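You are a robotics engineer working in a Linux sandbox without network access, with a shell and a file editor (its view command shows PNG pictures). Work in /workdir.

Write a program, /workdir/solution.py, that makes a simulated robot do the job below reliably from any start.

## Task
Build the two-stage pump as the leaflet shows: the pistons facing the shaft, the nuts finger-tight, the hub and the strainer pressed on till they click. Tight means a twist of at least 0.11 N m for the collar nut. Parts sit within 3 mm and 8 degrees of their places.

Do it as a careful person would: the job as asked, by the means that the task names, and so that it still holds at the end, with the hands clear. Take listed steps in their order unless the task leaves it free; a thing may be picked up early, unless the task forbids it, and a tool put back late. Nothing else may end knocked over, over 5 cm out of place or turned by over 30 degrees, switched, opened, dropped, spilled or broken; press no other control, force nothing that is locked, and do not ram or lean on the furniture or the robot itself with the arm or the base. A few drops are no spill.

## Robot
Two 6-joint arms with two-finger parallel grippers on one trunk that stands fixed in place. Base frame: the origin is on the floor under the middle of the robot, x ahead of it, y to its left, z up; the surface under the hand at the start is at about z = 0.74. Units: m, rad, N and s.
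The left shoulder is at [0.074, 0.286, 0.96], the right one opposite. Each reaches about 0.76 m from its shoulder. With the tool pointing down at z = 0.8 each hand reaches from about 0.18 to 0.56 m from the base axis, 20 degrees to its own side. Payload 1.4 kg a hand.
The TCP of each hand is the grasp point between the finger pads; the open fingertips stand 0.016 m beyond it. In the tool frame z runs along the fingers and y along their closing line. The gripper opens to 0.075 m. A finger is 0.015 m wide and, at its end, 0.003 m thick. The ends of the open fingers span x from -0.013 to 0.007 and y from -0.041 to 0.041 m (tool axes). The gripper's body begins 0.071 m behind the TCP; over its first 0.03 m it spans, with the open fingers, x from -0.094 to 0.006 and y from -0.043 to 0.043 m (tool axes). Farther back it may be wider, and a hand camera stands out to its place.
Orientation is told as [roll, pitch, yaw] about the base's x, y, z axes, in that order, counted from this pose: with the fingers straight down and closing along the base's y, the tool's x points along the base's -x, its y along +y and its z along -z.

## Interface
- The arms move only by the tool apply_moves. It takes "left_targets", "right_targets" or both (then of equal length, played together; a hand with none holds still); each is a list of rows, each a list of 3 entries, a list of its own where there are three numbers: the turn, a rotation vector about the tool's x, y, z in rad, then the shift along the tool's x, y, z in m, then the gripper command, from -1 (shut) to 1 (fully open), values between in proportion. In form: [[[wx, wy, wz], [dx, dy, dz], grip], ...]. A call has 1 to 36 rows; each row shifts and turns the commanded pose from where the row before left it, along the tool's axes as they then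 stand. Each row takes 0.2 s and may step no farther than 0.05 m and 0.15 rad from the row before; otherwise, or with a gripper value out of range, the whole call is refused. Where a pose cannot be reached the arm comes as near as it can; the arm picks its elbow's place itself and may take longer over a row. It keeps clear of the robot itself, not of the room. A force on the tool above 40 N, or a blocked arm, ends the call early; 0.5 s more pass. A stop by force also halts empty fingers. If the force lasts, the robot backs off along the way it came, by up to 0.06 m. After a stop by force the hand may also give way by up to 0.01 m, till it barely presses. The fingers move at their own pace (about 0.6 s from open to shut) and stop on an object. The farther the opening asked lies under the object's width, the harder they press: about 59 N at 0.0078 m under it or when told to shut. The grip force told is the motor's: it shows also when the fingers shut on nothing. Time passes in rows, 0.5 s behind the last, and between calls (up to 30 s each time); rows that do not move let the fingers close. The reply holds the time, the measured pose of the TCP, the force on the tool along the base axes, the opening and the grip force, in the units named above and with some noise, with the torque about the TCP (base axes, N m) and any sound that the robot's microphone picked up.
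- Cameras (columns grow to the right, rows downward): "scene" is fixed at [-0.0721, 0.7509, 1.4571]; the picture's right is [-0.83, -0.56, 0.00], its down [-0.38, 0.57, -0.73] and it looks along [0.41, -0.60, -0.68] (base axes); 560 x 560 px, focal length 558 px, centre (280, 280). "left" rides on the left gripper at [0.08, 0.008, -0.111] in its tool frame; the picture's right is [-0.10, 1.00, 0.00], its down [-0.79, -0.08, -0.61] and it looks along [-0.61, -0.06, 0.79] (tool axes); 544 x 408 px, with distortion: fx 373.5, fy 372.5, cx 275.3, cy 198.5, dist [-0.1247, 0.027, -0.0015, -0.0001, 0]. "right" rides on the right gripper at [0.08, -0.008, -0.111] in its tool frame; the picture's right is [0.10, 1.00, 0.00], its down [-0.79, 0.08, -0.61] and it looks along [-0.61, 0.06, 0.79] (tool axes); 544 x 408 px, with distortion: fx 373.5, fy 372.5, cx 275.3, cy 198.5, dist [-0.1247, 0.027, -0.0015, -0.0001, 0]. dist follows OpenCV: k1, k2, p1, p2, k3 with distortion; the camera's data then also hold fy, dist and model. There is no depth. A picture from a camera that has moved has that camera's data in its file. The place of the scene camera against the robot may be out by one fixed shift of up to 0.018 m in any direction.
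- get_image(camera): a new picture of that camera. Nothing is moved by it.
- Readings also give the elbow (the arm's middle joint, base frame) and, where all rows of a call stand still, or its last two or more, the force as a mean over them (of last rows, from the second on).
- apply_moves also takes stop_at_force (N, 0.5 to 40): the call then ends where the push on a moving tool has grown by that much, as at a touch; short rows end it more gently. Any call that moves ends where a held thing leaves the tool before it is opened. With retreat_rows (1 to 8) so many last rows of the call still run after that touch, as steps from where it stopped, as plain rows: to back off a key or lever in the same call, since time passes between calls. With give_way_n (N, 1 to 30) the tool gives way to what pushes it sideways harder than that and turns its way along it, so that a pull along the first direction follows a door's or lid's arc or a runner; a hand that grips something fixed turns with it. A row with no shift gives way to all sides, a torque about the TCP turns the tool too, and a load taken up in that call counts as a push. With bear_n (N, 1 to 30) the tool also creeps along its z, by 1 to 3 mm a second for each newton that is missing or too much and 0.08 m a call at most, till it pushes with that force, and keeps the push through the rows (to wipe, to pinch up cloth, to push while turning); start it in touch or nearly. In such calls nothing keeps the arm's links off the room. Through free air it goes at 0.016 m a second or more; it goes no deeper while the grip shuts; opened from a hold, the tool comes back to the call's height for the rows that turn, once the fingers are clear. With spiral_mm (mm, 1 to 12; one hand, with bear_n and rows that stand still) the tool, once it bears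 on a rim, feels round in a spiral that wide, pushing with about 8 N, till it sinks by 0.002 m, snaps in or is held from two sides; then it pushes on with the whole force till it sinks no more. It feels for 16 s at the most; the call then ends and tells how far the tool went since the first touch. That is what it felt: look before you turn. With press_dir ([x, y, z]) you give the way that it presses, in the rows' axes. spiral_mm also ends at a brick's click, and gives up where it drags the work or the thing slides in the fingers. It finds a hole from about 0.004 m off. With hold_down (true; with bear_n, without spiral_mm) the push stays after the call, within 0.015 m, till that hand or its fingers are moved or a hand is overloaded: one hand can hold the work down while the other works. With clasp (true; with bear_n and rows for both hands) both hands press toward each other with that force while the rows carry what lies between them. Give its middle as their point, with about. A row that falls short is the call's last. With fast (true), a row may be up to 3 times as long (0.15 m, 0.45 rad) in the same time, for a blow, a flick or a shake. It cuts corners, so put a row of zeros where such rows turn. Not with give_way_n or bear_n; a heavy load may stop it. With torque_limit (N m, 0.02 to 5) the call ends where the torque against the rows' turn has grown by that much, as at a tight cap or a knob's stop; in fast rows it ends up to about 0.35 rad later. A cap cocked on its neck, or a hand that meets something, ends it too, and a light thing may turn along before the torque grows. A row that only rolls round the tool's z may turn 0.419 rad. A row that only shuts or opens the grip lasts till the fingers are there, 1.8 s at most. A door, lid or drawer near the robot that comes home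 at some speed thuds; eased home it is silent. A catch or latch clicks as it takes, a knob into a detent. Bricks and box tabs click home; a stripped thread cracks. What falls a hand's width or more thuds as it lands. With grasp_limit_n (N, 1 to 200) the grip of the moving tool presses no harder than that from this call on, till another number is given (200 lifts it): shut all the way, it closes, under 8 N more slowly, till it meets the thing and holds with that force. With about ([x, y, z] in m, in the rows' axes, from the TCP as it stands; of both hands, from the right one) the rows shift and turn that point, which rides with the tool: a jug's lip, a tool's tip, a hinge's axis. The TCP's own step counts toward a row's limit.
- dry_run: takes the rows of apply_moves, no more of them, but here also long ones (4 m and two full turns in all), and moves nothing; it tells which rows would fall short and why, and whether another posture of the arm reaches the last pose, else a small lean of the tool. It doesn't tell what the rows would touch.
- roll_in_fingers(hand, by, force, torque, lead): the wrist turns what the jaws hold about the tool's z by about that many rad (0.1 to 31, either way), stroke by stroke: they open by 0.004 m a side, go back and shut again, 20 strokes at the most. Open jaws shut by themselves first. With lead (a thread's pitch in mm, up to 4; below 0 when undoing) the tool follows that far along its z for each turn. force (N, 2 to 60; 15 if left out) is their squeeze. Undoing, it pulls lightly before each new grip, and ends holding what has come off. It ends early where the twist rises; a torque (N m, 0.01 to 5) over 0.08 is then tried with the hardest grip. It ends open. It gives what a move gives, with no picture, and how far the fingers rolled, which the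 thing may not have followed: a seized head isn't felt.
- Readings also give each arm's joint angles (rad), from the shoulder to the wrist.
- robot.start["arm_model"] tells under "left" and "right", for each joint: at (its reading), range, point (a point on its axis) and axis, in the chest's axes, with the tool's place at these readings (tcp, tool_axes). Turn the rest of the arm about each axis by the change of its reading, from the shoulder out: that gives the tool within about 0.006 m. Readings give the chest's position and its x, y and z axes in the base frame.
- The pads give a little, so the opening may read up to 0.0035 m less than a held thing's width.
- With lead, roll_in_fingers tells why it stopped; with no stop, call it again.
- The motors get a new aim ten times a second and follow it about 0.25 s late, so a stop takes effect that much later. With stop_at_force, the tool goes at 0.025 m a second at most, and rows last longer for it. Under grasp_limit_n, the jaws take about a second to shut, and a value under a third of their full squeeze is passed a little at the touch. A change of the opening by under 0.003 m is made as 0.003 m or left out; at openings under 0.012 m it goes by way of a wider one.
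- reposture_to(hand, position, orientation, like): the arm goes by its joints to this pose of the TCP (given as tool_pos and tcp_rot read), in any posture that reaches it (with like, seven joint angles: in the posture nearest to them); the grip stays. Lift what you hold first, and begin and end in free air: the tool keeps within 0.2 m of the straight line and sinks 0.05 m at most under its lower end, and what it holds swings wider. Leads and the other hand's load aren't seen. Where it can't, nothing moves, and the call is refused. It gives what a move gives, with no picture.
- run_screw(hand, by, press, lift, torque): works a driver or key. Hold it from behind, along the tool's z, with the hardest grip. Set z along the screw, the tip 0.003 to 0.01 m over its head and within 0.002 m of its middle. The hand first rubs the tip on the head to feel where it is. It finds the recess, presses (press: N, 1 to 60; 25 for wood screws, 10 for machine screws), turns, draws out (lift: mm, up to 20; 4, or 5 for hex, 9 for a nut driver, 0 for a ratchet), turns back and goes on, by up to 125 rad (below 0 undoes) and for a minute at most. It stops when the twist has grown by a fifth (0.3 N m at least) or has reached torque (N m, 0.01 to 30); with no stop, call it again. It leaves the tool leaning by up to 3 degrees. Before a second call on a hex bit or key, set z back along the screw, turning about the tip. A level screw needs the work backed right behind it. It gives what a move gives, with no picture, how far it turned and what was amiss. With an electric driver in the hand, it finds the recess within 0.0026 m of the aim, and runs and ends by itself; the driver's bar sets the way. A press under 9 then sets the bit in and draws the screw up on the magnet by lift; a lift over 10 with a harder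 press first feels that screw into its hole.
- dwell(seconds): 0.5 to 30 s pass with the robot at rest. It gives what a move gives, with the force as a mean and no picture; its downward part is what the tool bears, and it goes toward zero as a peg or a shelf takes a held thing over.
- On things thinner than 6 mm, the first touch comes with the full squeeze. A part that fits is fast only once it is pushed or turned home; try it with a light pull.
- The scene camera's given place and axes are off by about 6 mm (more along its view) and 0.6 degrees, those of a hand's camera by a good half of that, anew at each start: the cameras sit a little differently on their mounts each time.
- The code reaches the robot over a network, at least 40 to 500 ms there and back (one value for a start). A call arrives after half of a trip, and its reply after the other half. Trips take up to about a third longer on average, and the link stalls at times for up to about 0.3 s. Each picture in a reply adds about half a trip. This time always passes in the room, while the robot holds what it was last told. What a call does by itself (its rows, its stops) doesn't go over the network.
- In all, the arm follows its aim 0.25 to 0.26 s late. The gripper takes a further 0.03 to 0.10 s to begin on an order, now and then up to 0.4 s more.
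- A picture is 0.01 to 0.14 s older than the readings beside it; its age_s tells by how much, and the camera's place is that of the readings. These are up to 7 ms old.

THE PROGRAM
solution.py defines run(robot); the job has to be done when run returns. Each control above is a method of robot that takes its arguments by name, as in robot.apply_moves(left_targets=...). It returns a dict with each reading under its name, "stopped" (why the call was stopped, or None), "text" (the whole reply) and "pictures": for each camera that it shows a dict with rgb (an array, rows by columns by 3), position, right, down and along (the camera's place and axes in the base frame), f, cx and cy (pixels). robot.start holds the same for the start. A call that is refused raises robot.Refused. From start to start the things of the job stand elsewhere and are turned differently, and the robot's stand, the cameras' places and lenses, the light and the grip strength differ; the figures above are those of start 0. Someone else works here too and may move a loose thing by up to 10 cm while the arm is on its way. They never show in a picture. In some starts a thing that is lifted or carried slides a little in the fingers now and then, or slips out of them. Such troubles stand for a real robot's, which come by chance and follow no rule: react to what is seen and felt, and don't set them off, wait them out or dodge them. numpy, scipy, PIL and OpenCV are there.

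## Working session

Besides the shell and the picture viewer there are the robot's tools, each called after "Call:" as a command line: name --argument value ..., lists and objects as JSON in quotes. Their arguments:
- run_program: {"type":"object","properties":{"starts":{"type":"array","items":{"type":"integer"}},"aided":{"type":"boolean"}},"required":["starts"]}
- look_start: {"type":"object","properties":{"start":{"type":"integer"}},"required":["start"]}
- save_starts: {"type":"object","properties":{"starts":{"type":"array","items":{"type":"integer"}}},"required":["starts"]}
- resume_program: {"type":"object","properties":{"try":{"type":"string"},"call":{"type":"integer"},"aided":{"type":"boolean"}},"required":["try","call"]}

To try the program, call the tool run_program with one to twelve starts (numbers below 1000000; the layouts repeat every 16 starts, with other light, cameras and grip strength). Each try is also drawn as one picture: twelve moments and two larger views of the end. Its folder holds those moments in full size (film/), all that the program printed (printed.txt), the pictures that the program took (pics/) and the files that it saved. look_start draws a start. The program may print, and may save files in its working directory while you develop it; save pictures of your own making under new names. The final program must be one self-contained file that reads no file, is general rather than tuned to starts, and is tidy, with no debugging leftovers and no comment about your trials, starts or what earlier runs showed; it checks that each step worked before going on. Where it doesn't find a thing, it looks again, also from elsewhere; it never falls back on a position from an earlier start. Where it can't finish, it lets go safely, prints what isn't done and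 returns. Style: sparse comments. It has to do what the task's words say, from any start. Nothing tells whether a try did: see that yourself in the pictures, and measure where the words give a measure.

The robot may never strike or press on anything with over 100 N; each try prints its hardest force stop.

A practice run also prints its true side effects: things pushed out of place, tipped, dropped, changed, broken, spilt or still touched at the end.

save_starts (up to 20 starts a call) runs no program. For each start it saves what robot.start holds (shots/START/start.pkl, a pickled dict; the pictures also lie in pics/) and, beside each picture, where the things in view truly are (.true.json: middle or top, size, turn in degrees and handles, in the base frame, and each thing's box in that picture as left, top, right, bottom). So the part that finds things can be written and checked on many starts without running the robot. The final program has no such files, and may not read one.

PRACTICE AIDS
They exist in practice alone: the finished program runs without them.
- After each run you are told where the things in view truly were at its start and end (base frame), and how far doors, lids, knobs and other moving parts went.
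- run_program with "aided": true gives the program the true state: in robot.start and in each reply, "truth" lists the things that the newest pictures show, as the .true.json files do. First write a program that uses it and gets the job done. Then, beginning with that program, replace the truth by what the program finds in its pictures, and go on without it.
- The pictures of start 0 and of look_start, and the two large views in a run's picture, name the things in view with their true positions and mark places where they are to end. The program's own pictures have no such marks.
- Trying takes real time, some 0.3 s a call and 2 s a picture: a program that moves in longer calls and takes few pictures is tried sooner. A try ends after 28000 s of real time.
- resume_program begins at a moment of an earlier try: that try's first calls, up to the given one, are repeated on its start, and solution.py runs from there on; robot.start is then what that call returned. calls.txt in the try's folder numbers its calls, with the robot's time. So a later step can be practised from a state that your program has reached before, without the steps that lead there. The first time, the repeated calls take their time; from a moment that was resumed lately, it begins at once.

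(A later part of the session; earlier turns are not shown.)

Call:
run_program --starts '[0,6,11,12]'

```text
start 0: the program ran to its end; ended at 1280 s after 774 calls; force stops 0; side effects: none; picture: runs/022_start0/film.png
truly, at the start (base frame, m): drive shaft middle [0.294, 0.129, 0.79], turned 65.0 degrees; idler gear middle [0.321, 0.374, 0.761], turned 130.0 degrees; port plate middle [0.28, 0.492, 0.749], turned -88.0 degrees; eccentric bearing middle [0.313, -0.054, 0.747], turned 33.0 degrees; piston element middle [0.382, 0.215, 0.753], turned 21.0 degrees; piston element middle [0.342, -0.166, 0.753], turned -36.0 degrees; piston element middle [0.601, -0.124, 0.753], turned 172.0 degrees; bearing carrier middle [0.457, 0.439, 0.749], turned 111.0 degrees; shaft bearing middle [0.471, -0.149, 0.745], turned -145.0 degrees; bronze spacer middle [0.408, -0.377, 0.745], turned 14.0 degrees; drive spider middle [0.625, 0.061, 0.745], turned 163.0 degrees; collar nut middle [0.482, -0.05, 0.748], turned 54.0 degrees; collar nut middle [0.408, -0.242, 0.748], turned 174.0 degrees; collar nut middle [0.653, -0.078, 0.748], turned 11.0 degrees; coupling hub middle [0.276, 0.036, 0.752], turned 98.0 degrees; suction strainer middle [0.254, 0.24, 0.766], turned -84.0 degrees
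truly, at the end (base frame, m): port plate middle [0.45, 0.099, 0.793], turned -90.0 degrees; piston element middle [0.45, 0.142, 0.805], turned 90.0 degrees; piston element middle [0.414, 0.079, 0.805], turned -150.0 degrees; bearing carrier middle [0.44, 0.094, 0.828], turned 30.0 degrees; shaft bearing middle [0.45, 0.099, 0.832], turned -132.0 degrees; drive spider middle [0.45, 0.099, 0.868], turned -52.0 degrees; collar nut middle [0.491, 0.076, 0.834], turned -64.0 degrees; collar nut middle [0.409, 0.076, 0.834], turned 71.0 degrees; collar nut middle [0.45, 0.147, 0.834], turned -109.0 degrees; coupling hub middle [0.45, 0.1, 0.861], turned 127.0 degrees; suction strainer middle [0.362, 0.1, 0.799], turned -155.0 degrees; gear board middle [0.44, 0.29, 0.75], turned -90.0 degrees
The pump is built.

start 6: the program ran to its end; ended at 519 s after 370 calls; force stops 0; side effects: none; picture: runs/022_start6/film.png
truly, at the start (base frame, m): drive shaft middle [0.445, -0.104, 0.79], turned -171.0 degrees; idler gear middle [0.351, 0.124, 0.761], turned 144.0 degrees; port plate middle [0.407, 0.436, 0.749], turned -66.0 degrees; eccentric bearing middle [0.381, -0.136, 0.747], turned -120.0 degrees; piston element middle [0.522, -0.378, 0.753], turned 106.0 degrees; piston element middle [0.392, -0.341, 0.753], turned -8.0 degrees; piston element middle [0.336, 0.057, 0.753], turned 95.0 degrees; bearing carrier middle [0.63, 0.375, 0.749], turned 121.0 degrees; shaft bearing middle [0.331, -0.347, 0.745], turned 127.0 degrees; bronze spacer middle [0.399, -0.211, 0.745], turned 86.0 degrees; drive spider middle [0.618, -0.056, 0.745], turned -152.0 degrees; collar nut middle [0.335, -0.025, 0.748], turned 128.0 degrees; collar nut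 middle [0.537, -0.206, 0.748], turned 30.0 degrees; collar nut middle [0.554, -0.098, 0.748], turned 122.0 degrees; coupling hub middle [0.291, -0.203, 0.752], turned -48.0 degrees; suction strainer middle [0.453, 0.171, 0.758], turned 53.0 degrees
truly, at the end (base frame, m): drive shaft middle [0.5, 0.05, 0.811], turned -138.0 degrees; port plate middle [0.5, 0.05, 0.793], turned -91.0 degrees; eccentric bearing middle [0.499, 0.049, 0.809], turned -81.0 degrees; piston element middle [0.5, 0.092, 0.805], turned 89.0 degrees; piston element middle [0.536, 0.029, 0.805], turned -31.0 degrees; piston element middle [0.463, 0.029, 0.805], turned -149.0 degrees; bearing carrier middle [0.613, 0.273, 0.766], turned 88.0 degrees; shaft bearing middle [0.331, -0.347, 0.745], turned 127.0 degrees; bronze spacer middle [0.399, -0.211, 0.745], turned 86.0 degrees; drive spider middle [0.618, -0.056, 0.745], turned -152.0 degrees; collar nut middle [0.537, -0.206, 0.748], turned 30.0 degrees; collar nut middle [0.554, -0.098, 0.748], turned 122.0 degrees; suction strainer middle [0.453, 0.171, 0.758], turned 53.0 degrees
Trying again: the left arm didn't arrive.
Stopped: no bearing carrier can be found. Not done: bearing carrier, collar nut, collar nut, collar nut, shaft bearing, bronze spacer, coupling hub, suction strainer, drive spider.

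start 11: the program ran to its end; ended at 396 s after 168 calls; force stops 0; side effects: none; picture: runs/022_start11/film.png
truly, at the start (base frame, m): drive shaft middle [0.446, -0.183, 0.753], turned 176.0 degrees; idler gear middle [0.295, -0.152, 0.761], turned -137.0 degrees; port plate middle [0.27, 0.396, 0.749], turned 84.0 degrees; eccentric bearing middle [0.524, -0.015, 0.747], turned -92.0 degrees; piston element middle [0.297, 0.05, 0.753], turned -142.0 degrees; piston element middle [0.299, -0.432, 0.753], turned 24.0 degrees; piston element middle [0.481, -0.372, 0.753], turned 36.0 degrees; bearing carrier middle [0.424, 0.43, 0.749], turned -124.0 degrees; shaft bearing middle [0.53, -0.186, 0.745], turned -10.0 degrees; bronze spacer middle [0.271, -0.015, 0.745], turned -78.0 degrees; drive spider middle [0.198, -0.274, 0.745], turned 15.0 degrees; collar nut middle [0.259, -0.221, 0.748], turned -166.0 degrees; collar nut middle [0.455, -0.28, 0.748], turned 173.0 degrees; collar nut middle [0.61, -0.231, 0.748], turned 69.0 degrees; coupling hub middle [0.394, -0.292, 0.752], turned 76.0 degrees; suction strainer middle [0.214, 0.078, 0.766], turned 4.0 degrees
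truly, at the end (base frame, m): drive shaft middle [0.446, -0.183, 0.753], turned 176.0 degrees; idler gear middle [0.4, -0.03, 0.781], turned -168.0 degrees; port plate middle [0.27, 0.396, 0.749], turned 84.0 degrees; eccentric bearing middle [0.524, -0.015, 0.747], turned -92.0 degrees; piston element middle [0.297, 0.05, 0.753], turned -142.0 degrees; piston element middle [0.299, -0.432, 0.753], turned 24.0 degrees; piston element middle [0.481, -0.372, 0.753], turned 36.0 degrees; bearing carrier middle [0.424, 0.43, 0.749], turned -124.0 degrees; shaft bearing middle [0.53, -0.186, 0.745], turned -10.0 degrees; bronze spacer middle [0.271, -0.015, 0.745], turned -78.0 degrees; drive spider middle [0.198, -0.274, 0.745], turned 15.0 degrees; collar nut middle [0.259, -0.221, 0.748], turned -166.0 degrees; collar nut middle [0.455, -0.28, 0.748], turned 173.0 degrees; collar nut middle [0.61, -0.231, 0.748], turned 69.0 degrees; gear board middle [0.39, 0.19, 0.75], turned -90.0 degrees
Trying again: no way is found to take the drive shaft.
Trying again: no way is found to take the drive shaft.
Trying again: no way is found to take the drive shaft.
Trying again: no way is found to take the drive shaft.
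Trying again: no way is found to take the drive shaft.
Trying again: no way is found to take the drive shaft.
Stopped: no way is found to take the drive shaft. Not done: drive shaft, port plate, eccentric bearing, piston element, piston element, piston element, bearing carrier, collar nut, collar nut, collar nut, shaft bearing, bronze spacer, coupling hub, suction strainer, drive spider.

start 12: the program ran to its end; ended at 981 s after 437 calls; force stops 0; side effects: tp ring on the floor; picture: runs/022_start12/film.png
truly, at the start (base frame, m): drive shaft middle [0.486, 0.17, 0.771], turned -178.0 degrees; idler gear middle [0.654, -0.015, 0.761], turned -80.0 degrees; port plate middle [0.348, 0.415, 0.749], turned -23.0 degrees; eccentric bearing middle [0.394, -0.054, 0.747], turned 55.0 degrees; piston element middle [0.287, -0.397, 0.753], turned 85.0 degrees; piston element middle [0.302, -0.274, 0.753], turned -80.0 degrees; piston element middle [0.512, -0.24, 0.753], turned -139.0 degrees; bearing carrier middle [0.53, 0.399, 0.749], turned -177.0 degrees; shaft bearing middle [0.579, -0.204, 0.745], turned -141.0 degrees; bronze spacer middle [0.517, -0.302, 0.745], turned -131.0 degrees; drive spider middle [0.617, -0.351, 0.745], turned 123.0 degrees; collar nut middle [0.285, -0.057, 0.748], turned 138.0 degrees; collar nut middle [0.363, -0.283, 0.748], turned 98.0 degrees; collar nut middle [0.318, -0.135, 0.748], turned 137.0 degrees; coupling hub middle [0.458, -0.443, 0.752], turned 50.0 degrees; suction strainer middle [0.501, 0.279, 0.766], turned -10.0 degrees
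truly, at the end (base frame, m): drive shaft middle [0.5, 0.0, 0.811], turned -84.0 degrees; idler gear middle [0.5, -0.03, 0.781], turned -79.0 degrees; port plate middle [0.5, 0.0, 0.793], turned -90.0 degrees; piston element middle [0.287, -0.397, 0.753], turned 85.0 degrees; piston element middle [0.302, -0.274, 0.753], turned -80.0 degrees; piston element middle [0.512, -0.24, 0.753], turned -139.0 degrees; bearing carrier middle [0.53, 0.399, 0.749], turned -177.0 degrees; shaft bearing middle [0.579, -0.204, 0.745], turned -141.0 degrees; bronze spacer middle [0.517, -0.302, 0.745], turned -131.0 degrees; drive spider middle [0.617, -0.351, 0.745], turned 123.0 degrees; collar nut middle [0.285, -0.057, 0.748], turned 138.0 degrees; collar nut middle [0.363, -0.283, 0.748], turned 98.0 degrees; collar nut middle [0.318, -0.135, 0.748], turned 137.0 degrees; coupling hub middle [0.458, -0.443, 0.752], turned 50.0 degrees; suction strainer middle [0.614, 0.344, 0.758], turned -136.0 degrees
Trying again: the fingers meet something by the eccentric bearing.
Trying again: the fingers meet something by the eccentric bearing.
Trying again: the fingers meet something by the eccentric bearing.
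Trying again: the fingers meet something by the eccentric bearing.
Trying again: the fingers meet something by the eccentric bearing.
Stopped: no eccentric bearing can be found. Not done: eccentric bearing, piston element, piston element, piston element, bearing carrier, collar nut, collar nut, collar nut, shaft bearing, bronze spacer, coupling hub, suction strainer, drive spider.
```

```bash
cd /workdir && ls runs | tail -5 && for s in 0 6 11 12; do echo == $s; grep -n "TROUBLE\|STATE\|GATHER" runs/022_start$s/log.txt | cut -c1-150 | tr '\n' ';'; echo; done
```

```text
021_start14
022_start0
022_start11
022_start12
022_start6
== 0
20:  49 STATE cal real 87 s sim 99.2;32:  75 STATE survey real 155 s sim 190;57: 115 STATE 1 real 199 s sim 242;81: 152 STATE 2 real 237 s sim 289;107: 200 STATE 3 real 288 s sim 348;127: 227 STATE 4 real 317 s sim 382;146: 260 STATE 5 real 370 s sim 440;168: 302 STATE 6 real 420 s sim 494;191: 359 STATE 7 real 488 s sim 576;213: 393 STATE 8 real 534 s sim 620;248: 449 STATE 9 real 640 s sim 735;287: 513 STATE 10 real 754 s sim 864;326: 578 STATE 11 real 864 s sim 990;349: 619 STATE 12 real 943 s sim 1.05e+03;371: 656 STATE 13 real 992 s sim 1.1e+03;390: 687 STATE 14 real 1028 s sim 1.15e+03;409: 716 STATE 15 real 1056 s sim 1.19e+03;438: 773 STATE 16 real 1121 s sim 1.27e+03;
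== 6
20:  49 STATE cal real 85 s sim 89;31:  64 STATE survey real 135 s sim 144;48:  89 STATE 1 real 163 s sim 176;71: 128 STATE 2 real 195 s sim 214;90: 164 STATE 3 real 236 s sim 254;120: 203 STATE 4 real 275 s sim 293;152: 261 STATE 5 real 342 s sim 366;177: 302 STATE 6 real 405 s sim 421;203: 353 STATE 7 real 465 s sim 490;212: 367 TROUBLE the left arm didn't arrive;
== 11
20:  49 STATE cal real 84 s sim 90.7;45: 137 STATE survey real 266 s sim 340;64: 165 STATE 1 real 291 s sim 372;69: 167 TROUBLE no way is found to take the drive shaft;70: 167 TROUBLE no way is found to take the drive shaft;71: 167 TROUBLE no way is found to take the drive shaft;72: 167 TROUBLE no way is found to take the drive shaft;73: 167 TROUBLE no way is found to take the drive shaft;74: 167 TROUBLE no way is found to take the drive shaft;
== 12
20:  49 STATE cal real 86 s sim 94;44: 121 STATE survey real 251 s sim 313;70: 177 STATE 1 real 323 s sim 411;105: 231 STATE 2 real 380 s sim 497;124: 259 STATE 3 real 413 s sim 540;129: 267 TROUBLE the fingers meet something by the eccentric bearing;134: 275 TROUBLE the fingers meet something by the eccentric bearing;139: 288 TROUBLE the fingers meet something by the eccentric bearing;144: 296 TROUBLE the fingers meet something by the eccentric bearing;149: 306 TROUBLE the fingers meet something by the eccentric bearing;
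```

```bash
cd /workdir && sed -n '/STATE 7/,$p' runs/022_start6/log.txt | cut -c1-220 | head -50
```

```text
 353 STATE 7 real 465 s sim 490
 353 bearing carrier left 2.16 True tool [25.1 -0.0] [0.643 0.394 0.750] 43
 355   seen bearing carrier [2.1 -0.4 0.0 0.0 0.0 0.0]
 355   part 0.593 0.53 571 [-3.5 1.5 0.7 0.0 -0.0 9.2]
 355 bearing carrier left 2.09 True tool [25.1 0.0] [0.624 0.384 0.750] 43
 357   seen bearing carrier [-0.1 1.7 0.0 -0.0 -0.0 4.5]
 359   part 0.592 0.532 549 [-0.542 0.739 0.013 -0.000 0.000 0.292]
 364   closed 42.5 43 [0.0 0.4 -0.6 -0.8 -0.9 2.5] [-3.4 -0.7 0.6]
 366   held 0.571 482 [-0.4 0.0 0.6 -1.2 1.8 -9.1] wide 0.571 [-0.4 0.0 0.6 -2.0 2.3 -9.2]
 367 TROUBLE the left arm didn't arrive
 367 bearing carrier left 2.1 True tool [25.1 -0.0] [0.641 0.397 0.750] 43
 369   seen  [0.000 0.000 0.000 0.000 0.000 0.000]
 369   part 0.00451 0.00389 571 [-1.3 0.6 -0.1 -0.0 -0.0 9.4]
 369 views 5 0.0105 0.0101
 369 the left arm can't reach there
 369 the left arm can't reach there
 369 the left arm can't reach there
 369 the left arm can't reach there
 369 the left arm can't reach there
 369 views 21 0.0718 0.149
 369 the left arm can't reach there
 369 the left arm can't reach there
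 369 the left arm can't reach there
 369 the left arm can't reach there
 369 the left arm can't reach there
 369 the left arm can't reach there
 369 the left arm can't reach there
 369 the left arm can't reach there
 369 the left arm can't reach there
 369 the left arm can't reach there
 369 the left arm can't reach there
 369 the left arm can't reach there
 369 the left arm can't reach there
 369 the left arm can't reach there
 369 the left arm can't reach there
 369 the left arm can't reach there
 369 the left arm can't reach there
 369 the left arm can't reach there
 369 the left arm can't reach there
 369 the left arm can't reach there
 369 the left arm can't reach there
 369 views 23 0.0541 0.1
 369 the left arm can't reach there
 369 the left arm can't reach there
 369 the left arm can't reach there
 369 the left arm can't reach there
 369 the left arm can't reach there
 369 the left arm can't reach there
 369 the left arm can't reach there
 369 the left arm can't reach there
```

```bash
cd /workdir && tail -n 16 runs/022_start6/mycalls.txt | cut -c1-420; python dev/vv.py 022_start6 366 369 -n 3; cat src/30_chain.py
```

```text
362 apply_moves left rows 1 {'stop_at_force': 7} cpu 0.00 wall 0.71 sim 0.8 | [0.622, 0.3854, 0.7608] [-0.7, 0.4, 3.1] [-0.01, 0.03, 0.02] op 0.0522 |  
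      lead [-0.6 0.3 -1.1 2.2 2.5 -5.1]
363 apply_moves left rows 1 {'stop_at_force': 7} cpu 0.00 wall 0.67 sim 0.7 | [0.622, 0.3854, 0.761] [1.2, 0.6, 2.5] [-0.04, 0.04, -0.01] op 0.0522 |  
      lead [-0.8 0.5 -0.8 3.4 2.1 -6.4]
364 apply_moves left rows 1 {} cpu 0.00 wall 1.54 sim 1.9 | [0.6225, 0.3853, 0.7609] [-3.4, -0.7, 0.6] [0.02, -0.07, 0.0] op 0.0425 |  
      lead [-1.3 0.6 -0.7 3.4 2.1 -6.4]
365 apply_moves left rows 1 {} cpu 0.00 wall 1.01 sim 0.8 | [0.6194, 0.3847, 0.768] [3.6, 0.1, -2.3] [0.02, -0.02, -0.01] op 0.0425 |  
      lead [1.8 1.1 4.2 5.5 -9.6 -6.4]
366 get_image  rows 0 {'camera': 'left'} cpu 0.00 wall 0.68 sim 0.0 | None None None op None |  
367 apply_moves left rows 16 {} cpu 0.19 wall 1.80 sim 3.0 | [0.5878, 0.2068, 0.8302] [1.4, -0.6, -0.6] [-0.02, 0.0, 0.0] op 0.0 | stopped in row 9 (left hand): the held thing left the tool; the commanded pose is now the measured one ['stopped in row 9 (left hand): the held thing left the tool; the commanded pose is now the measured one']
      lead [-1.0 0.8 1.9 -1.4 6.6 -7.1]
368 apply_moves left rows 11 {} cpu 0.14 wall 1.09 sim 3.0 | [0.6219, 0.3843, 0.8096] [-1.4, 0.4, 0.8] [0.02, 0.0, -0.01] op 0.0747 |  
      lead [0.1 0.4 -3.0 1.3 1.5 4.7]
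369 get_image  rows 0 {'camera': 'left'} cpu 0.00 wall 0.64 sim 0.0 | None None None op None |  
370 apply_moves left rows 18 {} cpu 4.00 wall 2.88 sim 8.2 | [0.2133, 0.5156, 0.9601] [-0.1, 1.3, 0.1] [-0.02, -0.01, -0.01] op 0.0747 |  
      lead [-0.9 0.2 0.6 -4.2 0.6 -3.8]
3
# ---------------------------------------------------------------- kinematics

DOWN = np.diag([-1.0, 1.0, -1.0])
JOINTS = [0, 1, 3, 4, 5, 6]
HAND_CORNERS = np.array([(x, y * side, z) for x, y, z in ((88, 0, -124), (0, 42, 0), (0, 53, -53), (-83, 54, -67))
                         for side in (1, -1)]) * MM


def read_pose(reply, side):
    return frame(reply[side + "_tool_pos"], Rotation.from_euler("xyz", reply[side + "_tcp_rot"]).as_matrix() @ DOWN)


def gaps(goals, poses):
    """Shifts and turns, in the outer axes, that take each pose to its goal."""
    turns = goals[:, :3, :3] @ poses[:, :3, :3].transpose(0, 2, 1)
    return np.c_[goals[:, :3, 3] - poses[:, :3, 3], Rotation.from_matrix(turns).as_rotvec()]


def trunk_gaps(readings):
    """How far the hand's corners stay beside and above the trunk's plate, and off the shoulders."""
    x, y, z = np.moveaxis(HAND_CORNERS @ readings[:, :3, :3].transpose(0, 2, 1) + readings[:, None, :3, 3], -1, 0)
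    return np.maximum(x - 0.172, np.abs(y) - 0.451), z - 0.877, np.hypot(x - 0.06, np.abs(y) - 0.3) - 0.068


class Chain:
    """An arm's joints, and how the true tool lies off its readings (joint offsets, sag, base and tool)."""
    PRIOR = np.r_[[0.05] * 6, [0.04] * 4, [0.015, 0.015, 0.008], [0.02] * 3, [0.003] * 3, [0.015] * 3]

    def __init__(self, start, side):
        model = start["arm_model"][side]
        chest = frame(start["chest position"], Rotation.from_matrix(np.array(start["chest axes"]).T).as_matrix())
        self.at, self.range = np.array(model["at"])[JOINTS], np.array(model["range"])[JOINTS]
        self.points = carry(chest, np.array(model["point"])[JOINTS])
        self.axes = unit(np.array(model["axis"])[JOINTS]) @ chest[:3, :3].T
        self.home = chest @ frame(model["tcp"], Rotation.from_matrix(np.array(model["tool_axes"]).T).as_matrix())
        self.screws = np.zeros((6, 4, 4))
        for screw, axis, point in zip(self.screws, self.axes, self.points):
            screw[:3, :3], screw[:3, 3] = np.cross(axis, -np.eye(3)), np.cross(point, axis)
        self.shoulder = np.r_[self.points[0, :2], self.points[1, 2]]
        self.range[2, 0] = 0.45
        self.sightings = []
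        self.adopt(np.zeros(len(self.PRIOR)))

    def adopt(self, errors):
        self.errors = errors
        self.base = frame(self.shoulder) @ twist(errors[10:16]) @ frame(-self.shoulder)
        self.tool = twist(errors[16:])

    def nominal(self, joints):
        """Tool poses, Jacobians and the joints' places for rows of joint angles."""
        pose, axes, points = np.broadcast_to(np.eye(4), (len(joints), 4, 4)), [], []
        for k, screw in enumerate(self.screws):
            axes.append(pose[:, :3, :3] @ self.axes[k])
            points.append(pose[:, :3, :3] @ self.points[k] + pose[:, :3, 3])
            angle = (joints[:, k] - self.at[k])[:, None, None]
            pose = pose @ (np.eye(4) + np.sin(angle) * screw + (1 - np.cos(angle)) * (screw @ screw))
        pose, axes, points = pose @ self.home, np.stack(axes, 1), np.stack(points, 1)
        jacobian = np.concatenate([np.cross(axes, pose[:, None, :3, 3] - points), axes], 2).transpose(0, 2, 1)
        return pose, jacobian, points

    def _bend(self, jacobian):
        return self.errors[:6] + np.pad(self.errors[6:10] * jacobian[:, 2, 1:5], ((0, 0), (1, 1)))

    def warp(self, joints):
        """The frames that turn tool readings at these joint angles into true poses."""
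        pose, jacobian, _ = self.nominal(joints)
        return self.base @ self.nominal(joints + self._bend(jacobian))[0] @ np.linalg.inv(pose)

    def true(self, reading, joints):
        return self.warp(joints[None])[0] @ reading @ self.tool

    def reading(self, pose, joints):
        return inv(self.warp(joints[None])[0]) @ pose @ inv(self.tool)

    def solve(self, poses, near=None):
        """Joint angles for true tool poses, and how far (rad) each stays from the limits; below 0 if out of reach."""
        goals = inv(self.base) @ np.array(poses).reshape(-1, 4, 4) @ inv(self.tool)
        if near is None:
            away = goals[:, :2, 3] - 0.08 * goals[:, :2, 2] + 0.043 * -goals[:, :2, 0] - self.shoulder[:2]
            heading = np.arctan2(away[:, 1], away[:, 0])
            spin = wrap(np.arctan2(-goals[:, 0, 1], goals[:, 1, 1]) - heading)
            joints = np.tile([0, 0.7, 1.3, 0.9, 1.57, 0], (len(goals), 1))
            joints[:, 0], joints[:, 5] = heading * self.axes[0, 2], spin * np.sign(self.axes[5, 2])
        else:
            joints = np.broadcast_to(near, (len(goals), 6)) + self.errors[:6]
        for _ in range(14):
            pose, jacobian, _ = self.nominal(joints)
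            gap, across = gaps(goals, pose), jacobian.transpose(0, 2, 1)
            if np.abs(gap).max(initial=0) < 1e-5:
                break
            step = np.linalg.solve(across @ jacobian + 2e-5 * np.eye(6), across @ gap[..., None])[..., 0]
            joints = joints + step / np.maximum(1, np.abs(step).max(1, keepdims=True) / 0.45)
        joints = joints - self._bend(jacobian)
        room = np.minimum(joints - self.range[:, 0], self.range[:, 1] - joints).min(1) - 0.1
        beside, above, off = trunk_gaps(self.nominal(joints)[0])
        room = np.minimum(room, 8 * np.minimum(np.maximum(beside, above), off).min(1) + 0.04)
        return joints, np.where(np.abs(gap).max(1) < 3e-4, room, -1.0)

    def learn(self, joints, reading, pose, info):
        """Adds a true tool pose seen in a picture and fits the errors anew."""
        cover = np.linalg.inv(info + np.diag([50.0] * 3 + [10.0] * 3) ** 2) + np.diag([4e-4] * 3 + [2e-3] * 3) ** 2
        self.sightings.append((joints, reading, pose, np.linalg.cholesky(np.linalg.inv(cover)).T))
        self._refit()

    def rebase(self, move):
        self.sightings = [(joints, reading, move @ pose, scale) for joints, reading, pose, scale in self.sightings]
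        self.errors[10:16] = untwist(frame(-self.shoulder) @ move @ self.base @ frame(self.shoulder))
        self._refit()

    def _refit(self):
        joints, readings, poses, scales = (np.array(column) for column in zip(*self.sightings))

        def misses(errors):
            self.adopt(errors)
            return np.einsum("ijk,ik->ij", scales, gaps(poses, self.warp(joints) @ readings @ self.tool))

        errors = self.errors
        for _ in range(3):
            miss = misses(errors)
            weight = np.repeat(1 / (1 + (miss ** 2).sum(1) / 25), 6)
            slope = np.array([(miss - misses(errors + 1e-5 * axis)).ravel() * 1e5 for axis in np.eye(len(errors))])
            normal = (slope * weight) @ slope.T + np.diag(self.PRIOR ** -2)
            errors = errors + np.linalg.solve(normal, (slope * weight) @ miss.ravel() - errors / self.PRIOR ** 2)
        self.adopt(errors)
```

View /workdir/runs/022_start6/film.png

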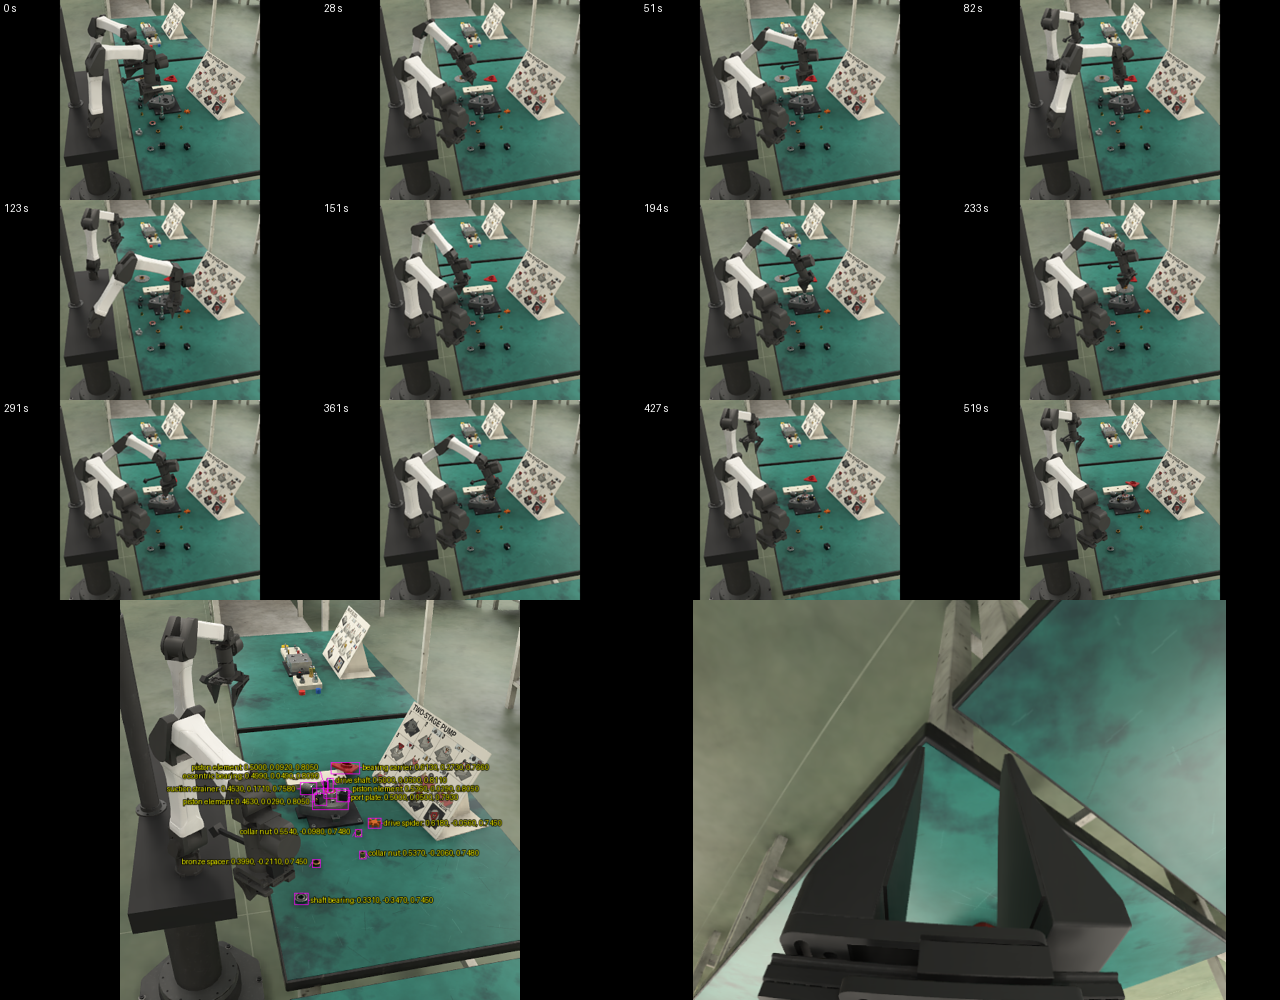

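```bash
cd /workdir && sed -n '20,80p' runs/022_start11/log.txt | cut -c1-260; cat dev/lib.py; cat dev/t25.py
```

```text
  49 STATE cal real 84 s sim 90.7
  49   pump 0.653 570 [0.2 0.6 0.3 -3.4 1.8 0.4] [0.4 0.4 0.4 3.3 2.7 2.2]
  49   pump 0.627 672 [0.3 -0.1 -1.4 3.0 -0.0 -1.7] [0.9 0.7 0.9 3.5 3.1 3.1]
  49   pump 0.628 558 [-0.6 -0.7 1.0 1.6 -1.2 0.2] [0.4 0.3 0.3 2.4 3.2 2.2]
  49   pump 0.651 544 [0.4 0.0 0.2 0.0 2.2 -1.7] [0.4 0.3 0.4 2.1 3.0 2.3]
  49   pump 0.566 571 [-0.1 0.1 0.8 0.5 -1.3 2.3] [0.4 0.4 0.4 2.6 3.3 2.4]
  49   pump 0.648 694 [0.3 -0.5 -0.7 1.9 -0.5 -0.9] [0.7 0.7 0.8 2.8 3.6 2.5]
  49   pump 0.579 576 [-0.4 -0.1 -0.1 -0.0 2.5 -1.6] [0.4 0.4 0.4 3.6 2.8 2.2]
  49   pump 0.578 560 [0.0 0.4 0.1 0.6 -3.0 -1.3] [0.5 0.4 0.5 3.0 2.7 2.6]
  49 views 11 0.0385 0.0314
  73 missing drive shaft collar nut
  73 views 14 0.0609 0.057
  86   pump 0.594 521 [-0.9 -2.4 -1.4 1.9 0.5 -3.4] [0.6 0.8 0.9 4.8 3.8 2.4]
  88   pump 0.6 649 [-0.1 1.1 0.6 -0.4 -2.4 2.9] [0.4 0.4 0.4 2.8 2.9 2.1]
  90   pump 0.645 593 [0.2 -0.6 -0.8 -0.7 2.9 -1.6] [0.5 0.6 0.8 3.1 3.8 2.2]
 101   pump 0.579 145 [1.5 0.6 -0.6 1.5 7.6 3.4] [0.7 2.0 2.1 8.4 5.7 4.5]
 103 missing drive shaft
 103 views 16 0.0384 0.0302
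 112   pump 0.532 301 [0.6 -1.8 -1.2 5.7 3.8 -5.9] [1.9 1.1 2.0 5.4 7.4 4.6]
 118   pump 0.542 535 [-0.7 -2.2 -0.7 0.2 -4.9 -2.0] [0.8 0.6 1.0 4.0 4.1 3.0]
 120   pump 0.609 517 [2.0 -1.7 -1.8 -2.1 1.2 -1.5] [1.0 0.9 1.3 3.3 5.0 3.6]
 122   pump 0.591 624 [-0.5 -0.9 0.6 1.0 2.2 -1.3] [0.4 0.4 0.4 3.0 3.0 2.3]
 137   pump 0.599 644 [-0.6 0.9 -1.8 1.8 1.0 4.7] [0.6 0.5 0.6 3.2 3.4 2.2]
 137 missing drive shaft
 137 ('eccentric bearing', 5.0) ('suction strainer', 5.0) ('bronze spacer', 5.0) ('piston element', 5.0) ('gear board', 5.0) ('shaft bearing', 5.0) ('collar nut', 5.0) ('idler gear', 5.0) ('port plate', 5.0) ('bearing carrier', 5.0) ('drive spider', 5.0) ('pis
 137 STATE survey real 266 s sim 340
 137 idler gear right 0.0242 True tool [0.000 0.000] [0.295 -0.152 0.761] 12
 139   seen shaft bearing idler gear bronze spacer [2.2 1.5 0.0 -0.0 0.0 -1.8]
 141   part 0.577 0.543 237 [-0.403 -0.302 0.201 -0.000 -0.000 -0.785]
 146   closed 10.8 12 [-0.0 0.3 -0.8 1.6 -5.2 -2.9] [-0.600 0.900 0.400]
 148   held 0.604 165 [0.1 -0.0 0.8 0.2 2.9 -5.0] wide 0.608 [-0.5 -0.1 1.7 0.3 -0.4 -5.1]
 150   pump 0.573 480 [-0.8 1.3 0.5 -1.3 -2.3 2.7] [0.2 0.1 0.2 1.7 2.4 1.8]
 150   held 0.576 165 [-0.320 -0.037 0.475 -0.119 1.362 -0.315] wide 0.59 [-0.9 -0.1 1.4 -0.3 -1.8 -0.1]
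 150   align [-2.3 3.1 -2.6 -2.3 3.5 2.9]
 152   pump 0.583 473 [0.2 -0.0 0.1 -0.1 -1.7 0.9] [0.2 0.1 0.2 1.7 2.3 1.8]
 152   held 0.603 165 [-0.162 -0.024 0.282 -0.112 -0.133 -0.150] wide 0.605 [-0.7 -0.1 1.1 -0.2 -7.0 0.0]
 152   align [0.4 0.0 0.6 -0.9 -0.1 1.5]
 158   pump 0.58 450 [-0.1 -0.2 1.2 2.0 -2.2 0.1] [0.1 0.1 0.2 1.7 2.3 1.8]
 158   held 0.598 165 [-0.121 0.001 0.218 0.079 -1.266 0.850] wide 0.602 [-0.6 -0.0 1.0 -0.1 -8.4 0.5]
 158   align [0.4 -0.3 1.6 -0.0 1.8 -0.5]
 159   press 0.875 [0.0 -0.3 -0.2 -1.5 4.5 -1.5] [3.4 1.9 6.8] 
 160   home 0.652 [3.8 0.9 9.6] 
 165   pump 0.644 456 [0.2 -0.0 0.4 2.6 -2.9 0.8] [0.2 0.1 0.2 1.9 2.7 2.1]
 165   fitted idler gear 0.715 197 [-0.0 0.3 0.1 -8.4 0.8 -0.6] [0.2 -29.9 21.1 -7.2 5.1 -1047.8]
 165 STATE 1 real 291 s sim 372
 165 drive shaft right 8.51 False tool [34.1 0.0] [0.450 -0.179 0.752] 15
 167   pump 0.531 353 [0.1 0.3 1.8 -2.1 -1.6 -2.0] [1.0 1.0 0.8 4.1 3.0 4.7]
 167   seen shaft bearing [-1.1 -1.8 0.0 0.0 0.0 0.0]
 167   part 0.399 0.345 363 [-0.4 4.7 -1.2 38.5 -168.6 -105.3]
 167 TROUBLE no way is found to take the drive shaft
 167 TROUBLE no way is found to take the drive shaft
 167 TROUBLE no way is found to take the drive shaft
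 167 TROUBLE no way is found to take the drive shaft
 167 TROUBLE no way is found to take the drive shaft
 167 TROUBLE no way is found to take the drive shaft
import glob,sys,os,time
sys.path.insert(0,'/workdir/dev')
from dl import *
for _f in sorted(glob.glob('/workdir/src/*.py')):
    exec(compile(open(_f).read(),_f,'exec'),globals())
exec(compile(open('/workdir/dev/dbg.py').read(),'dbg.py','exec'),globals())
def overlay(v,items,s=2,roi=None,col=(255,255,0)):
    im=cv2.resize(v.rgb,None,fx=s,fy=s,interpolation=cv2.INTER_CUBIC)
    for it in items:
        _,_,px,n,w=v.edges(it[0],it[1],it[2] if len(it)>2 else ())
        for u in px:
            q=np.round((u+0.5)*s-0.5).astype(int)
            if s>=4: cv2.circle(im,tuple(int(a) for a in q),1,col,-1)
            else: im[max(q[1],0):q[1]+1+(s>2),max(q[0],0):q[0]+1+(s>2)]=col
    if roi is not None:
        c,r=roi; c=np.round(np.array(c)*s).astype(int); r=int(r*s); im=np.pad(im,((r,r),(r,r),(0,0)))[max(c[1],0):max(c[1],0)+2*r,max(c[0],0):max(c[0],0)+2*r]
    return im[::-1,::-1]
def state(run,tag='survey'):
    global REC
    class R: n=0
    REC=R(); job=load_state(glob.glob(f'/workdir/runs/{run}*/state_{tag}.pkl')[0]); REC=None
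    for a in job.arms: a.offset=np.eye(4)
    for v in job.survey.views: v.arm.place(v)
    return job
def score_scene(sc,truth,verbose=True):
    TP=truth_parts([t for t in truth if t['name']!='gear board']); pairs=[]
    for q in TP:
        c=[(norm((p.middle-q.middle)[:2]),i) for i,p in enumerate(sc.parts) if p.kind is q.kind]
        if c and min(c)[0]<.04: pairs.append((q,sc.parts[min(c)[1]]))
        else: print('MISSING',q.kind.name,q.middle)
    a=np.array([q.middle[:2] for q,p in pairs]); b=np.array([p.middle[:2] for q,p in pairs]); u,_,vt=np.linalg.svd((b-b.mean(0)).T@(a-a.mean(0))); R=u@vt
    e=(b-b.mean(0))-(a-a.mean(0))@R.T; th=math.atan2(R[1,0],R[0,0]); out=[]
    for (q,p),d in zip(pairs,e):
        dy=wrap(yaw_of(p.pose)-yaw_of(q.pose)-th,q.kind.period)/DEG if q.kind.period and q.upright else math.acos(np.clip(p.pose[:3,2]@q.pose[:3,2],-1,1))/DEG
        out.append('%s b%.1f e%.0f z%.0f y%.0f'%(q.kind.name.split()[-1][:4],p.belief,norm(d)*1e3,(p.middle-q.middle)[2]*1e3,dy))
    if verbose: print(' | '.join(out))
    print('extra',[(p.kind.name,round(p.belief,1),p.middle.round(2)) for p in sc.guesses if p not in [b for a,b in pairs]])
from t20 import *
for n in range(16):
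    arms,sc=setup(n); pl=Planner(arms,sc); s=''
    for p in sc.loose():
        if p.kind is not BOARD and p.middle[0]<.25:
            o=sc.relief([p]); s+=' | %s %s %.1f/%.1f'%(p.kind.name.split()[-1],(p.middle[:2]*1e3).round(),pl.effort(p,o,False),pl.effort(p,o))
    print(n,s,flush=True)
```

```bash
cd /workdir && sed -n '20,160p' runs/022_start12/log.txt | cut -c1-200 | grep -v "   pump\|can't reach"
```

```text
  49 STATE cal real 86 s sim 94
  49 views 9 0.0608 0.0767
  69 missing drive shaft
  69 views 16 0.0495 0.0535
 103 missing drive shaft
 103 views 15 0.055 0.0593
 121 ('eccentric bearing', 5.0) ('shaft bearing', 5.0) ('gear board', 5.0) ('piston element', 5.0) ('collar nut', 5.0) ('collar nut', 5.0) ('bearing carrier', 5.0) ('port plate', 5.0) ('piston element
 121 STATE survey real 251 s sim 313
 121 idler gear right 8.33 False tool [22.4 26.0] [0.663 -0.034 0.761] 16.1
 125   seen idler gear [0.2 -1.9 0.0 -0.0 0.0 -0.8]
 127   part 0.506 0.432 258 [-0.6 -0.8 1.6 -0.0 -0.0 -1.0]
 135   closed 10.8 16.1 [-0.1 -0.6 0.5 1.8 -0.2 -4.7] [1.8 0.8 2.6]
 137   held 0.131 214 [-0.721 -0.039 -1.034 0.005 0.973 -1.198] wide 0.59 [-0.5 0.4 -2.6 -484.6 -15.1 -32.3]
 139   held 0.551 217 [0.0 0.0 -0.0 -0.1 -1.7 0.8] wide 0.549 [-0.1 0.0 -0.0 -0.3 -7.1 0.9]
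 142   down 3.61
 145 idler gear right 0.419 True tool [13.9 -0.0] [0.400 -0.201 0.761] 12
 147   seen idler gear eccentric bearing bronze spacer drive spider piston element suction strainer [0.3 0.7 0.0 0.0 -0.0 -3.2]
 149   part 0.639 0.564 254 [-0.7 0.4 2.0 -0.0 0.0 3.2]
 154   closed 10.8 12 [0.3 0.0 -0.7 -0.0 -3.0 -3.1] [-0.4 -1.6 1.8]
 156   held 0.124 179 [-0.4 0.1 -0.2 0.3 1.7 -11.2] wide 0.639 [-2.3 -0.1 -5.9 1.6 -16.1 -115.7]
 158   held 0.548 202 [0.0 -0.0 -0.1 0.0 0.7 -1.8] wide 0.548 [0.2 -0.0 -0.2 0.1 3.0 -2.1]
 158   align [-0.4 1.8 1.3 7.0 -1.4 12.5]
 164   held 0.54 202 [0.084 -0.036 -0.113 -0.070 -0.027 -1.235] wide 0.543 [0.3 -0.0 -0.4 -0.3 1.8 -2.0]
 164   align [-0.638 -0.153 -0.541 -0.644 1.451 -0.645]
 169   press 2.78 [1.9 0.4 -2.2 2.9 -4.8 -2.1] [2.3 0.7 6.2] 
 170   press 2.82 [1.9 0.4 -2.2 2.9 -4.8 -2.1] [1.2 -0.1 6.6] 
 171   spiral 2.41 [1.4 -1.0 10.9] the right tool went since the first touch: [-0.0002, 0.0003, 0.0]
 172   home 2.08 [-1.3 -2.1 10.7] 
 177   fitted idler gear 0.632 192 [0.4 0.2 0.3 -7.2 11.5 -13.7] [0.2 -29.6 21.3 -10.0 9.3 509.9]
 177 STATE 1 real 323 s sim 411
 178 drive shaft left 8.57 False tool [32.9 -0.0] [0.497 0.155 0.774] 15
 182   seen gear board [1.5 -1.9 0.0 0.0 0.0 0.0]
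 182   part 0.346 0.338 349 [1.5 2.1 -2.6 55.6 -12.5 -14.7]
 184   part 0.407 0.388 301 [-1.0 -1.0 0.6 7.1 53.5 -1.6]
 189   closed 14.2 15 [-0.2 0.5 0.5 -2.8 -1.4 2.9] [1.9 1.1 2.3]
 191   held 0.44 146 [0.7 0.0 -0.1 1.0 -0.4 8.0] wide 0.439 [0.8 0.0 0.2 1.2 0.4 14.0]
 193   held 0.392 146 [0.0 -0.1 0.1 -1.0 3.3 -7.2] wide 0.402 [0.2 -0.1 0.4 -2.2 4.4 -16.2]
 195   down 3.11
 198 drive shaft right 0.929 True tool [19.6 -0.0] [0.336 0.076 0.790] 15
 201   seen gear board drive shaft [5.5 2.2 0.0 -0.0 0.0 290.1]
 201 drive shaft right 0.924 True tool [19.6 -0.0] [0.341 0.079 0.790] 15
 203   seen gear board suction strainer drive shaft [-1.6 0.5 0.0 -0.0 -0.0 4.9]
 205   part 0.513 0.476 357 [-0.7 0.5 3.2 -0.0 0.0 3.0]
 212   closed 14.2 15 [0.5 -0.4 -0.3 -0.9 -0.6 -2.5] [-0.100 -1.100 -1.000]
 214   held 0.485 278 [-0.4 -0.4 0.2 -2.2 4.0 1.2] wide 0.491 [-0.8 -0.4 0.5 -3.4 1.7 -1.1]
 216   held 0.51 256 [-0.305 -0.049 0.244 -0.528 0.987 -0.266] wide 0.514 [-0.8 -0.0 0.6 -1.2 -2.6 -1.1]
 216   fitted idler gear 0.671 176 [0.1 -0.1 0.1 4.7 0.1 4.5] [0.4 -29.7 21.4 -5.4 10.6 514.4]
 216   align [4.2 3.8 6.1 13.3 -16.8 0.4]
 220   held 0.5 273 [-0.3 0.1 0.2 0.4 -2.1 -2.4] wide 0.506 [-1.0 0.0 0.7 0.3 -8.1 -2.5]
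 220   fitted idler gear 0.682 188 [0.1 -0.0 0.1 0.6 -3.8 -1.2] [0.4 -29.7 21.5 -3.9 7.1 513.2]
 220   align [-0.3 0.1 1.0 -2.4 2.0 2.6]
 224   held 0.503 268 [-0.3 0.0 0.2 -0.1 -2.2 0.3] wide 0.507 [-0.9 0.0 0.6 -0.4 -7.8 0.2]
 224   fitted idler gear 0.694 191 [0.0 -0.0 0.1 -0.2 -3.8 -1.1] [0.5 -29.7 21.6 -3.0 3.4 512.1]
 224   align [-0.2 -0.4 -0.2 0.1 3.2 2.2]
 225   press 1.36 [1.6 0.4 -1.0 2.8 0.2 0.5] [-0.2 -0.9 3.8] 
 226   home 1.18 [0.5 -0.3 7.0] 
 231   throw [-14.9 -8.5 0.0 -3.5 -12.0 -15.7 -19.9 -21.1 -20.9 -21.3]
 231   fitted drive shaft 0.536 310 [-0.0 0.3 0.3 -15.2 2.3 -7.6] [0.2 0.2 21.3 -13.4 8.5 -833.8]
 231 STATE 2 real 380 s sim 497
 231 port plate left 1.9 True tool [25.1 -0.0] [0.367 0.407 0.749] 37
 234   seen bearing carrier port plate suction strainer [2.9 1.2 -0.0 0.0 -0.0 20.7]
 236   part 0.598 0.579 544 [-0.2 -0.5 4.2 0.0 -0.0 0.0]
 241   closed 37.4 37 [-0.1 -0.2 -0.2 -2.1 -3.3 -0.1] [0.8 -2.2 2.5]
 243   held 0.661 502 [-0.7 0.1 -0.5 3.6 -3.7 -4.6] wide 0.663 [-0.7 0.1 -0.5 4.4 -3.8 -5.6]
 245   held 0.63 502 [-0.4 -0.0 0.2 2.5 1.2 -11.0] wide 0.631 [-0.4 -0.1 0.2 3.1 1.4 -11.7]
 245   align [4.9 -3.8 3.0 -15.3 -15.6 5.8]
 248   held 0.629 502 [-0.0 -0.0 0.0 1.0 0.7 -3.5] wide 0.629 [-0.0 -0.0 0.0 1.3 0.8 -4.1]
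 248   align [0.4 -0.3 1.3 -1.9 1.3 8.2]
 251   held 0.627 495 [0.0 -0.0 0.0 -0.3 -0.6 -1.9] wide 0.627 [0.0 -0.0 0.0 -0.4 -0.6 -1.9]
 251   align [0.3 0.3 0.1 2.2 -1.2 -5.2]
 252   press -0.437 [2.5 1.8 1.1 11.8 10.4 -3.5] [-0.8 1.4 6.8] 
 253   home -0.559 [1.0 1.8 9.5] 
 259   fitted port plate 0.681 319 [-0.0 -0.0 0.1 1.7 -1.6 -10.9] [-0.0 -0.0 45.9 1.7 -1.6 -10.9]
 259 STATE 3 real 413 s sim 540
 259 eccentric bearing right 4.48 False tool [0.000 0.000] [0.400 -0.065 0.747] 12.2
 262   seen eccentric bearing collar nut collar nut [0.0 2.0 0.0 -0.0 0.0 0.0]
 264   part 0.61 0.565 291 [-0.499 0.148 -0.276 0.000 0.000 -0.000]
 267 TROUBLE the fingers meet something by the eccentric bearing
 268 eccentric bearing right 4.47 False tool [-0.000 -0.000] [0.399 -0.063 0.747] 12.2
 270   seen eccentric bearing collar nut [0.811 -1.475 0.000 -0.000 -0.000 0.000]
 272   part 0.651 0.635 283 [0.2 -0.3 -1.6 -0.0 -0.0 0.0]
 275 TROUBLE the fingers meet something by the eccentric bearing
 276 eccentric bearing left 4.51 False tool [0.000 -0.000] [0.401 -0.065 0.747] 12.2
 279   seen eccentric bearing collar nut [0.271 -0.383 0.000 0.000 0.000 -0.000]
 281   part 0.626 0.605 269 [0.415 0.085 -0.097 -0.000 0.000 -0.000]
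 288 TROUBLE the fingers meet something by the eccentric bearing
 289 eccentric bearing right 4.61 False tool [0.000 0.000] [0.401 -0.065 0.747] 12.2
 292   seen eccentric bearing piston element collar nut [-0.069 1.464 -0.000 0.000 -0.000 -0.000]
 294   part 0.591 0.563 273 [-0.898 0.581 -0.548 -0.000 -0.000 0.000]
 296 TROUBLE the fingers meet something by the eccentric bearing
 297 eccentric bearing right 4.66 False tool [-0.000 -0.000] [0.400 -0.063 0.747] 12.2
 300   seen eccentric bearing collar nut suction strainer [-0.229 0.408 -0.000 0.000 0.000 0.000]
 302   part 0.56 0.488 287 [0.055 -0.493 -0.768 0.000 0.000 -0.000]
 306 TROUBLE the fingers meet something by the eccentric bearing
 307 eccentric bearing left 4.76 False tool [13.9 -0.0] [0.400 -0.063 0.747] 12.2
 311   seen eccentric bearing piston element collar nut collar nut [0.014 -1.086 0.000 -0.000 -0.000 -0.000]
 313   part 0.59 0.561 280 [-0.155 -0.253 -0.028 -0.000 -0.000 0.000]
 322   closed 14.5 12.2 [-0.3 -0.5 1.3 -1.2 1.3 -1.7] [-1.6 1.4 3.8]
 324   held 0.533 211 [1.0 -1.5 -0.1 -0.5 -5.7 -0.0] wide 0.64 [2.0 -1.7 -1.4 -0.6 -28.3 -53.9]
 326   held 0.651 212 [-0.0 0.1 -0.1 -0.5 2.8 0.0] wide 0.652 [-0.1 0.1 -0.0 -1.2 5.6 0.0]
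 328   down 0.443
 331 eccentric bearing right 1.25 True tool [19.6 -0.0] [0.338 0.079 0.747] 40
 334   seen  [0.000 0.000 0.000 0.000 0.000 0.000]
```

```bash
cd /workdir && python dev/vv.py 022_start12 182:part 184:part 191:held 193:held 264:part 313:part 324:held 326:held 334 -n 3; sed -n '/^26[4-8] /,+1p;/^31[3-9] /,+1p;/^32[0-9] /,+1p;/^33[0-4] /,+1p' runs/022_start12/mycalls.txt | cut -c1-250 | awk '/lead/{printf " %s\n",$0;next}{printf "%s",$0}' | sed 's/cpu.*sim//; s/  */ /g' | cut -c1-260
```

```text
11
264 get_image rows 0 {'camera': 'right'} 1.5 | [0.3793, -0.0555, 0.7617] [1.4, 1.4, -1.2] [-0.02, -0.01, -0.02] op 0.019 | stopped in row 3 (right hand): the force on the tool changed by as much as was asked; the comma lead [-1.5 0.2 0.4 9.9 2.5 -3.4]
267 apply_moves right rows 1 {'stop_at_force': 7} 1.2 | [0.3794, -0.0557, 0.7613] [-0.7, -1.1, 0.5] [-0.03, 0.04, -0.02] op 0.019 | stopped in row 1 (right hand): the force on the tool changed by as much as was asked; the comma lead [-1.6 0.4 0.8 9.3 4.4 -1.3]
268 apply_moves right rows 1 {} 0.9 | [0.379, -0.0557, 0.7743] [-0.7, 0.3, -1.3] [0.01, -0.01, -0.01] op 0.019 | lead [-1.2 0.3 2.2 -2.1 0.8 2.8]
313 get_image rows 0 {'camera': 'left'} 0.8 | [0.3861, -0.0509, 0.7739] [2.0, -1.8, -1.3] [-0.05, 0.03, 0.01] op 0.019 | lead [3.6 -2.5 4.9 -11.3 -7.1 -1.2]
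316 apply_moves left rows 1 {} 0.9 | [0.3879, -0.0535, 0.7764] [-1.4, 0.5, -0.2] [-0.01, 0.0, -0.02] op 0.019 | lead [1.6 -0.5 3.5 -6.4 -3.5 -0.8]
317 apply_moves left rows 3 {'stop_at_force': 7} 1.5 | [0.3856, -0.0522, 0.7614] [0.0, -0.2, 1.0] [0.03, -0.03, 0.02] op 0.019 | lead [2.2 -0.6 -0.3 -5.0 -1.7 0.7]
318 apply_moves left rows 1 {'stop_at_force': 7} 1.1 | [0.385, -0.0502, 0.7601] [0.6, -0.8, 0.1] [0.03, 0.03, -0.01] op 0.019 | stopped in row 1 (left hand): the force on the tool changed by as much as was asked; the commanded lead [2.8 -2.6 1.0 -18.1 -11.4 -1
319 apply_moves left rows 1 {'stop_at_force': 7} 0.9 | [0.3853, -0.0512, 0.7596] [1.3, -0.6, 3.3] [0.03, -0.03, 0.04] op 0.019 | lead [3.5 -3.2 -0.3 -17.3 -13.2 -2.5]
320 apply_moves left rows 1 {'stop_at_force': 7} 0.9 | [0.3853, -0.0526, 0.7588] [-2.0, 2.9, 2.3] [0.02, -0.01, 0.02] op 0.019 | lead [4.3 -2.6 -0.8 -18.0 -11.9 -0.8]
321 apply_moves left rows 1 {'stop_at_force': 7} 0.9 | [0.3863, -0.0516, 0.7587] [0.3, -0.7, 5.9] [0.0, -0.15, 0.02] op 0.019 | lead [4.2 -3.5 -1.5 -16.4 -11.8 -0.4]
322 apply_moves left rows 1 {} 5.6 | [0.386, -0.0522, 0.7587] [-1.6, 1.4, 3.8] [0.01, -0.06, 0.0] op 0.0145 | lead [4.6 -3.0 -1.3 -16.8 -10.6 -2.2]
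323 apply_moves left rows 1 {} 0.9 | [0.3862, -0.0533, 0.7648] [-0.1, -0.2, -2.4] [-0.01, 0.0, -0.01] op 0.0145 | lead [4.5 -1.8 4.9 -14.4 -7.8 -0.9]
324 get_image rows 0 {'camera': 'left'} 2.2 | [0.3179, 0.0896, 0.7575] [0.2, -0.9, -1.0] [0.02, 0.01, 0.0] op 0.0144 | lead [2.6 -0.5 -0.2 -4.3 -7.5 -1.1]
329 apply_moves left rows 1 {} 0.9 | [0.3171, 0.0891, 0.7573] [2.1, -0.1, 1.9] [0.0, -0.07, -0.03] op 0.0144 | lead [0.8 0.5 0.2 1.9 2.3 2.0]
330 apply_moves left rows 1 {} 1.1 | [0.3169, 0.089, 0.7574] [-0.8, 1.2, 0.7] [-0.02, -0.04, 0.03] op 0.0224 | lead [0.9 0.5 0.2 0.4 -0.6 2.3]
331 apply_moves left rows 1 {} 0.9 | [0.3163, 0.0904, 0.7738] [0.3, -0.1, -1.7] [-0.03, -0.01, 0.01] op 0.0224 | lead [1.6 -0.7 1.9 -3.5 -5.1 2.3]
332 apply_moves left rows 24 {} 5.7 | [0.2016, 0.5138, 0.953] [-1.0, 1.2, -0.7] [0.03, -0.02, 0.06] op 0.0224 | lead [0.2 -1.3 1.9 -0.5 -2.6 -5.9]
333 apply_moves right rows 27 {} 6.1 | [0.3224, 0.0875, 0.8076] [-1.1, -0.2, -0.2] [0.0, 0.02, 0.01] op 0.075 | ['heard: thud'] lead [-0.9 0.5 -1.2 -9.4 -3.7 -8.4]
334 get_image rows 0 {'camera': 'right'} 6.7 | [0.3223, 0.0153, 0.9072] [-1.0, -0.4, -1.3] [-0.01, 0.01, -0.04] op 0.075 | 
```

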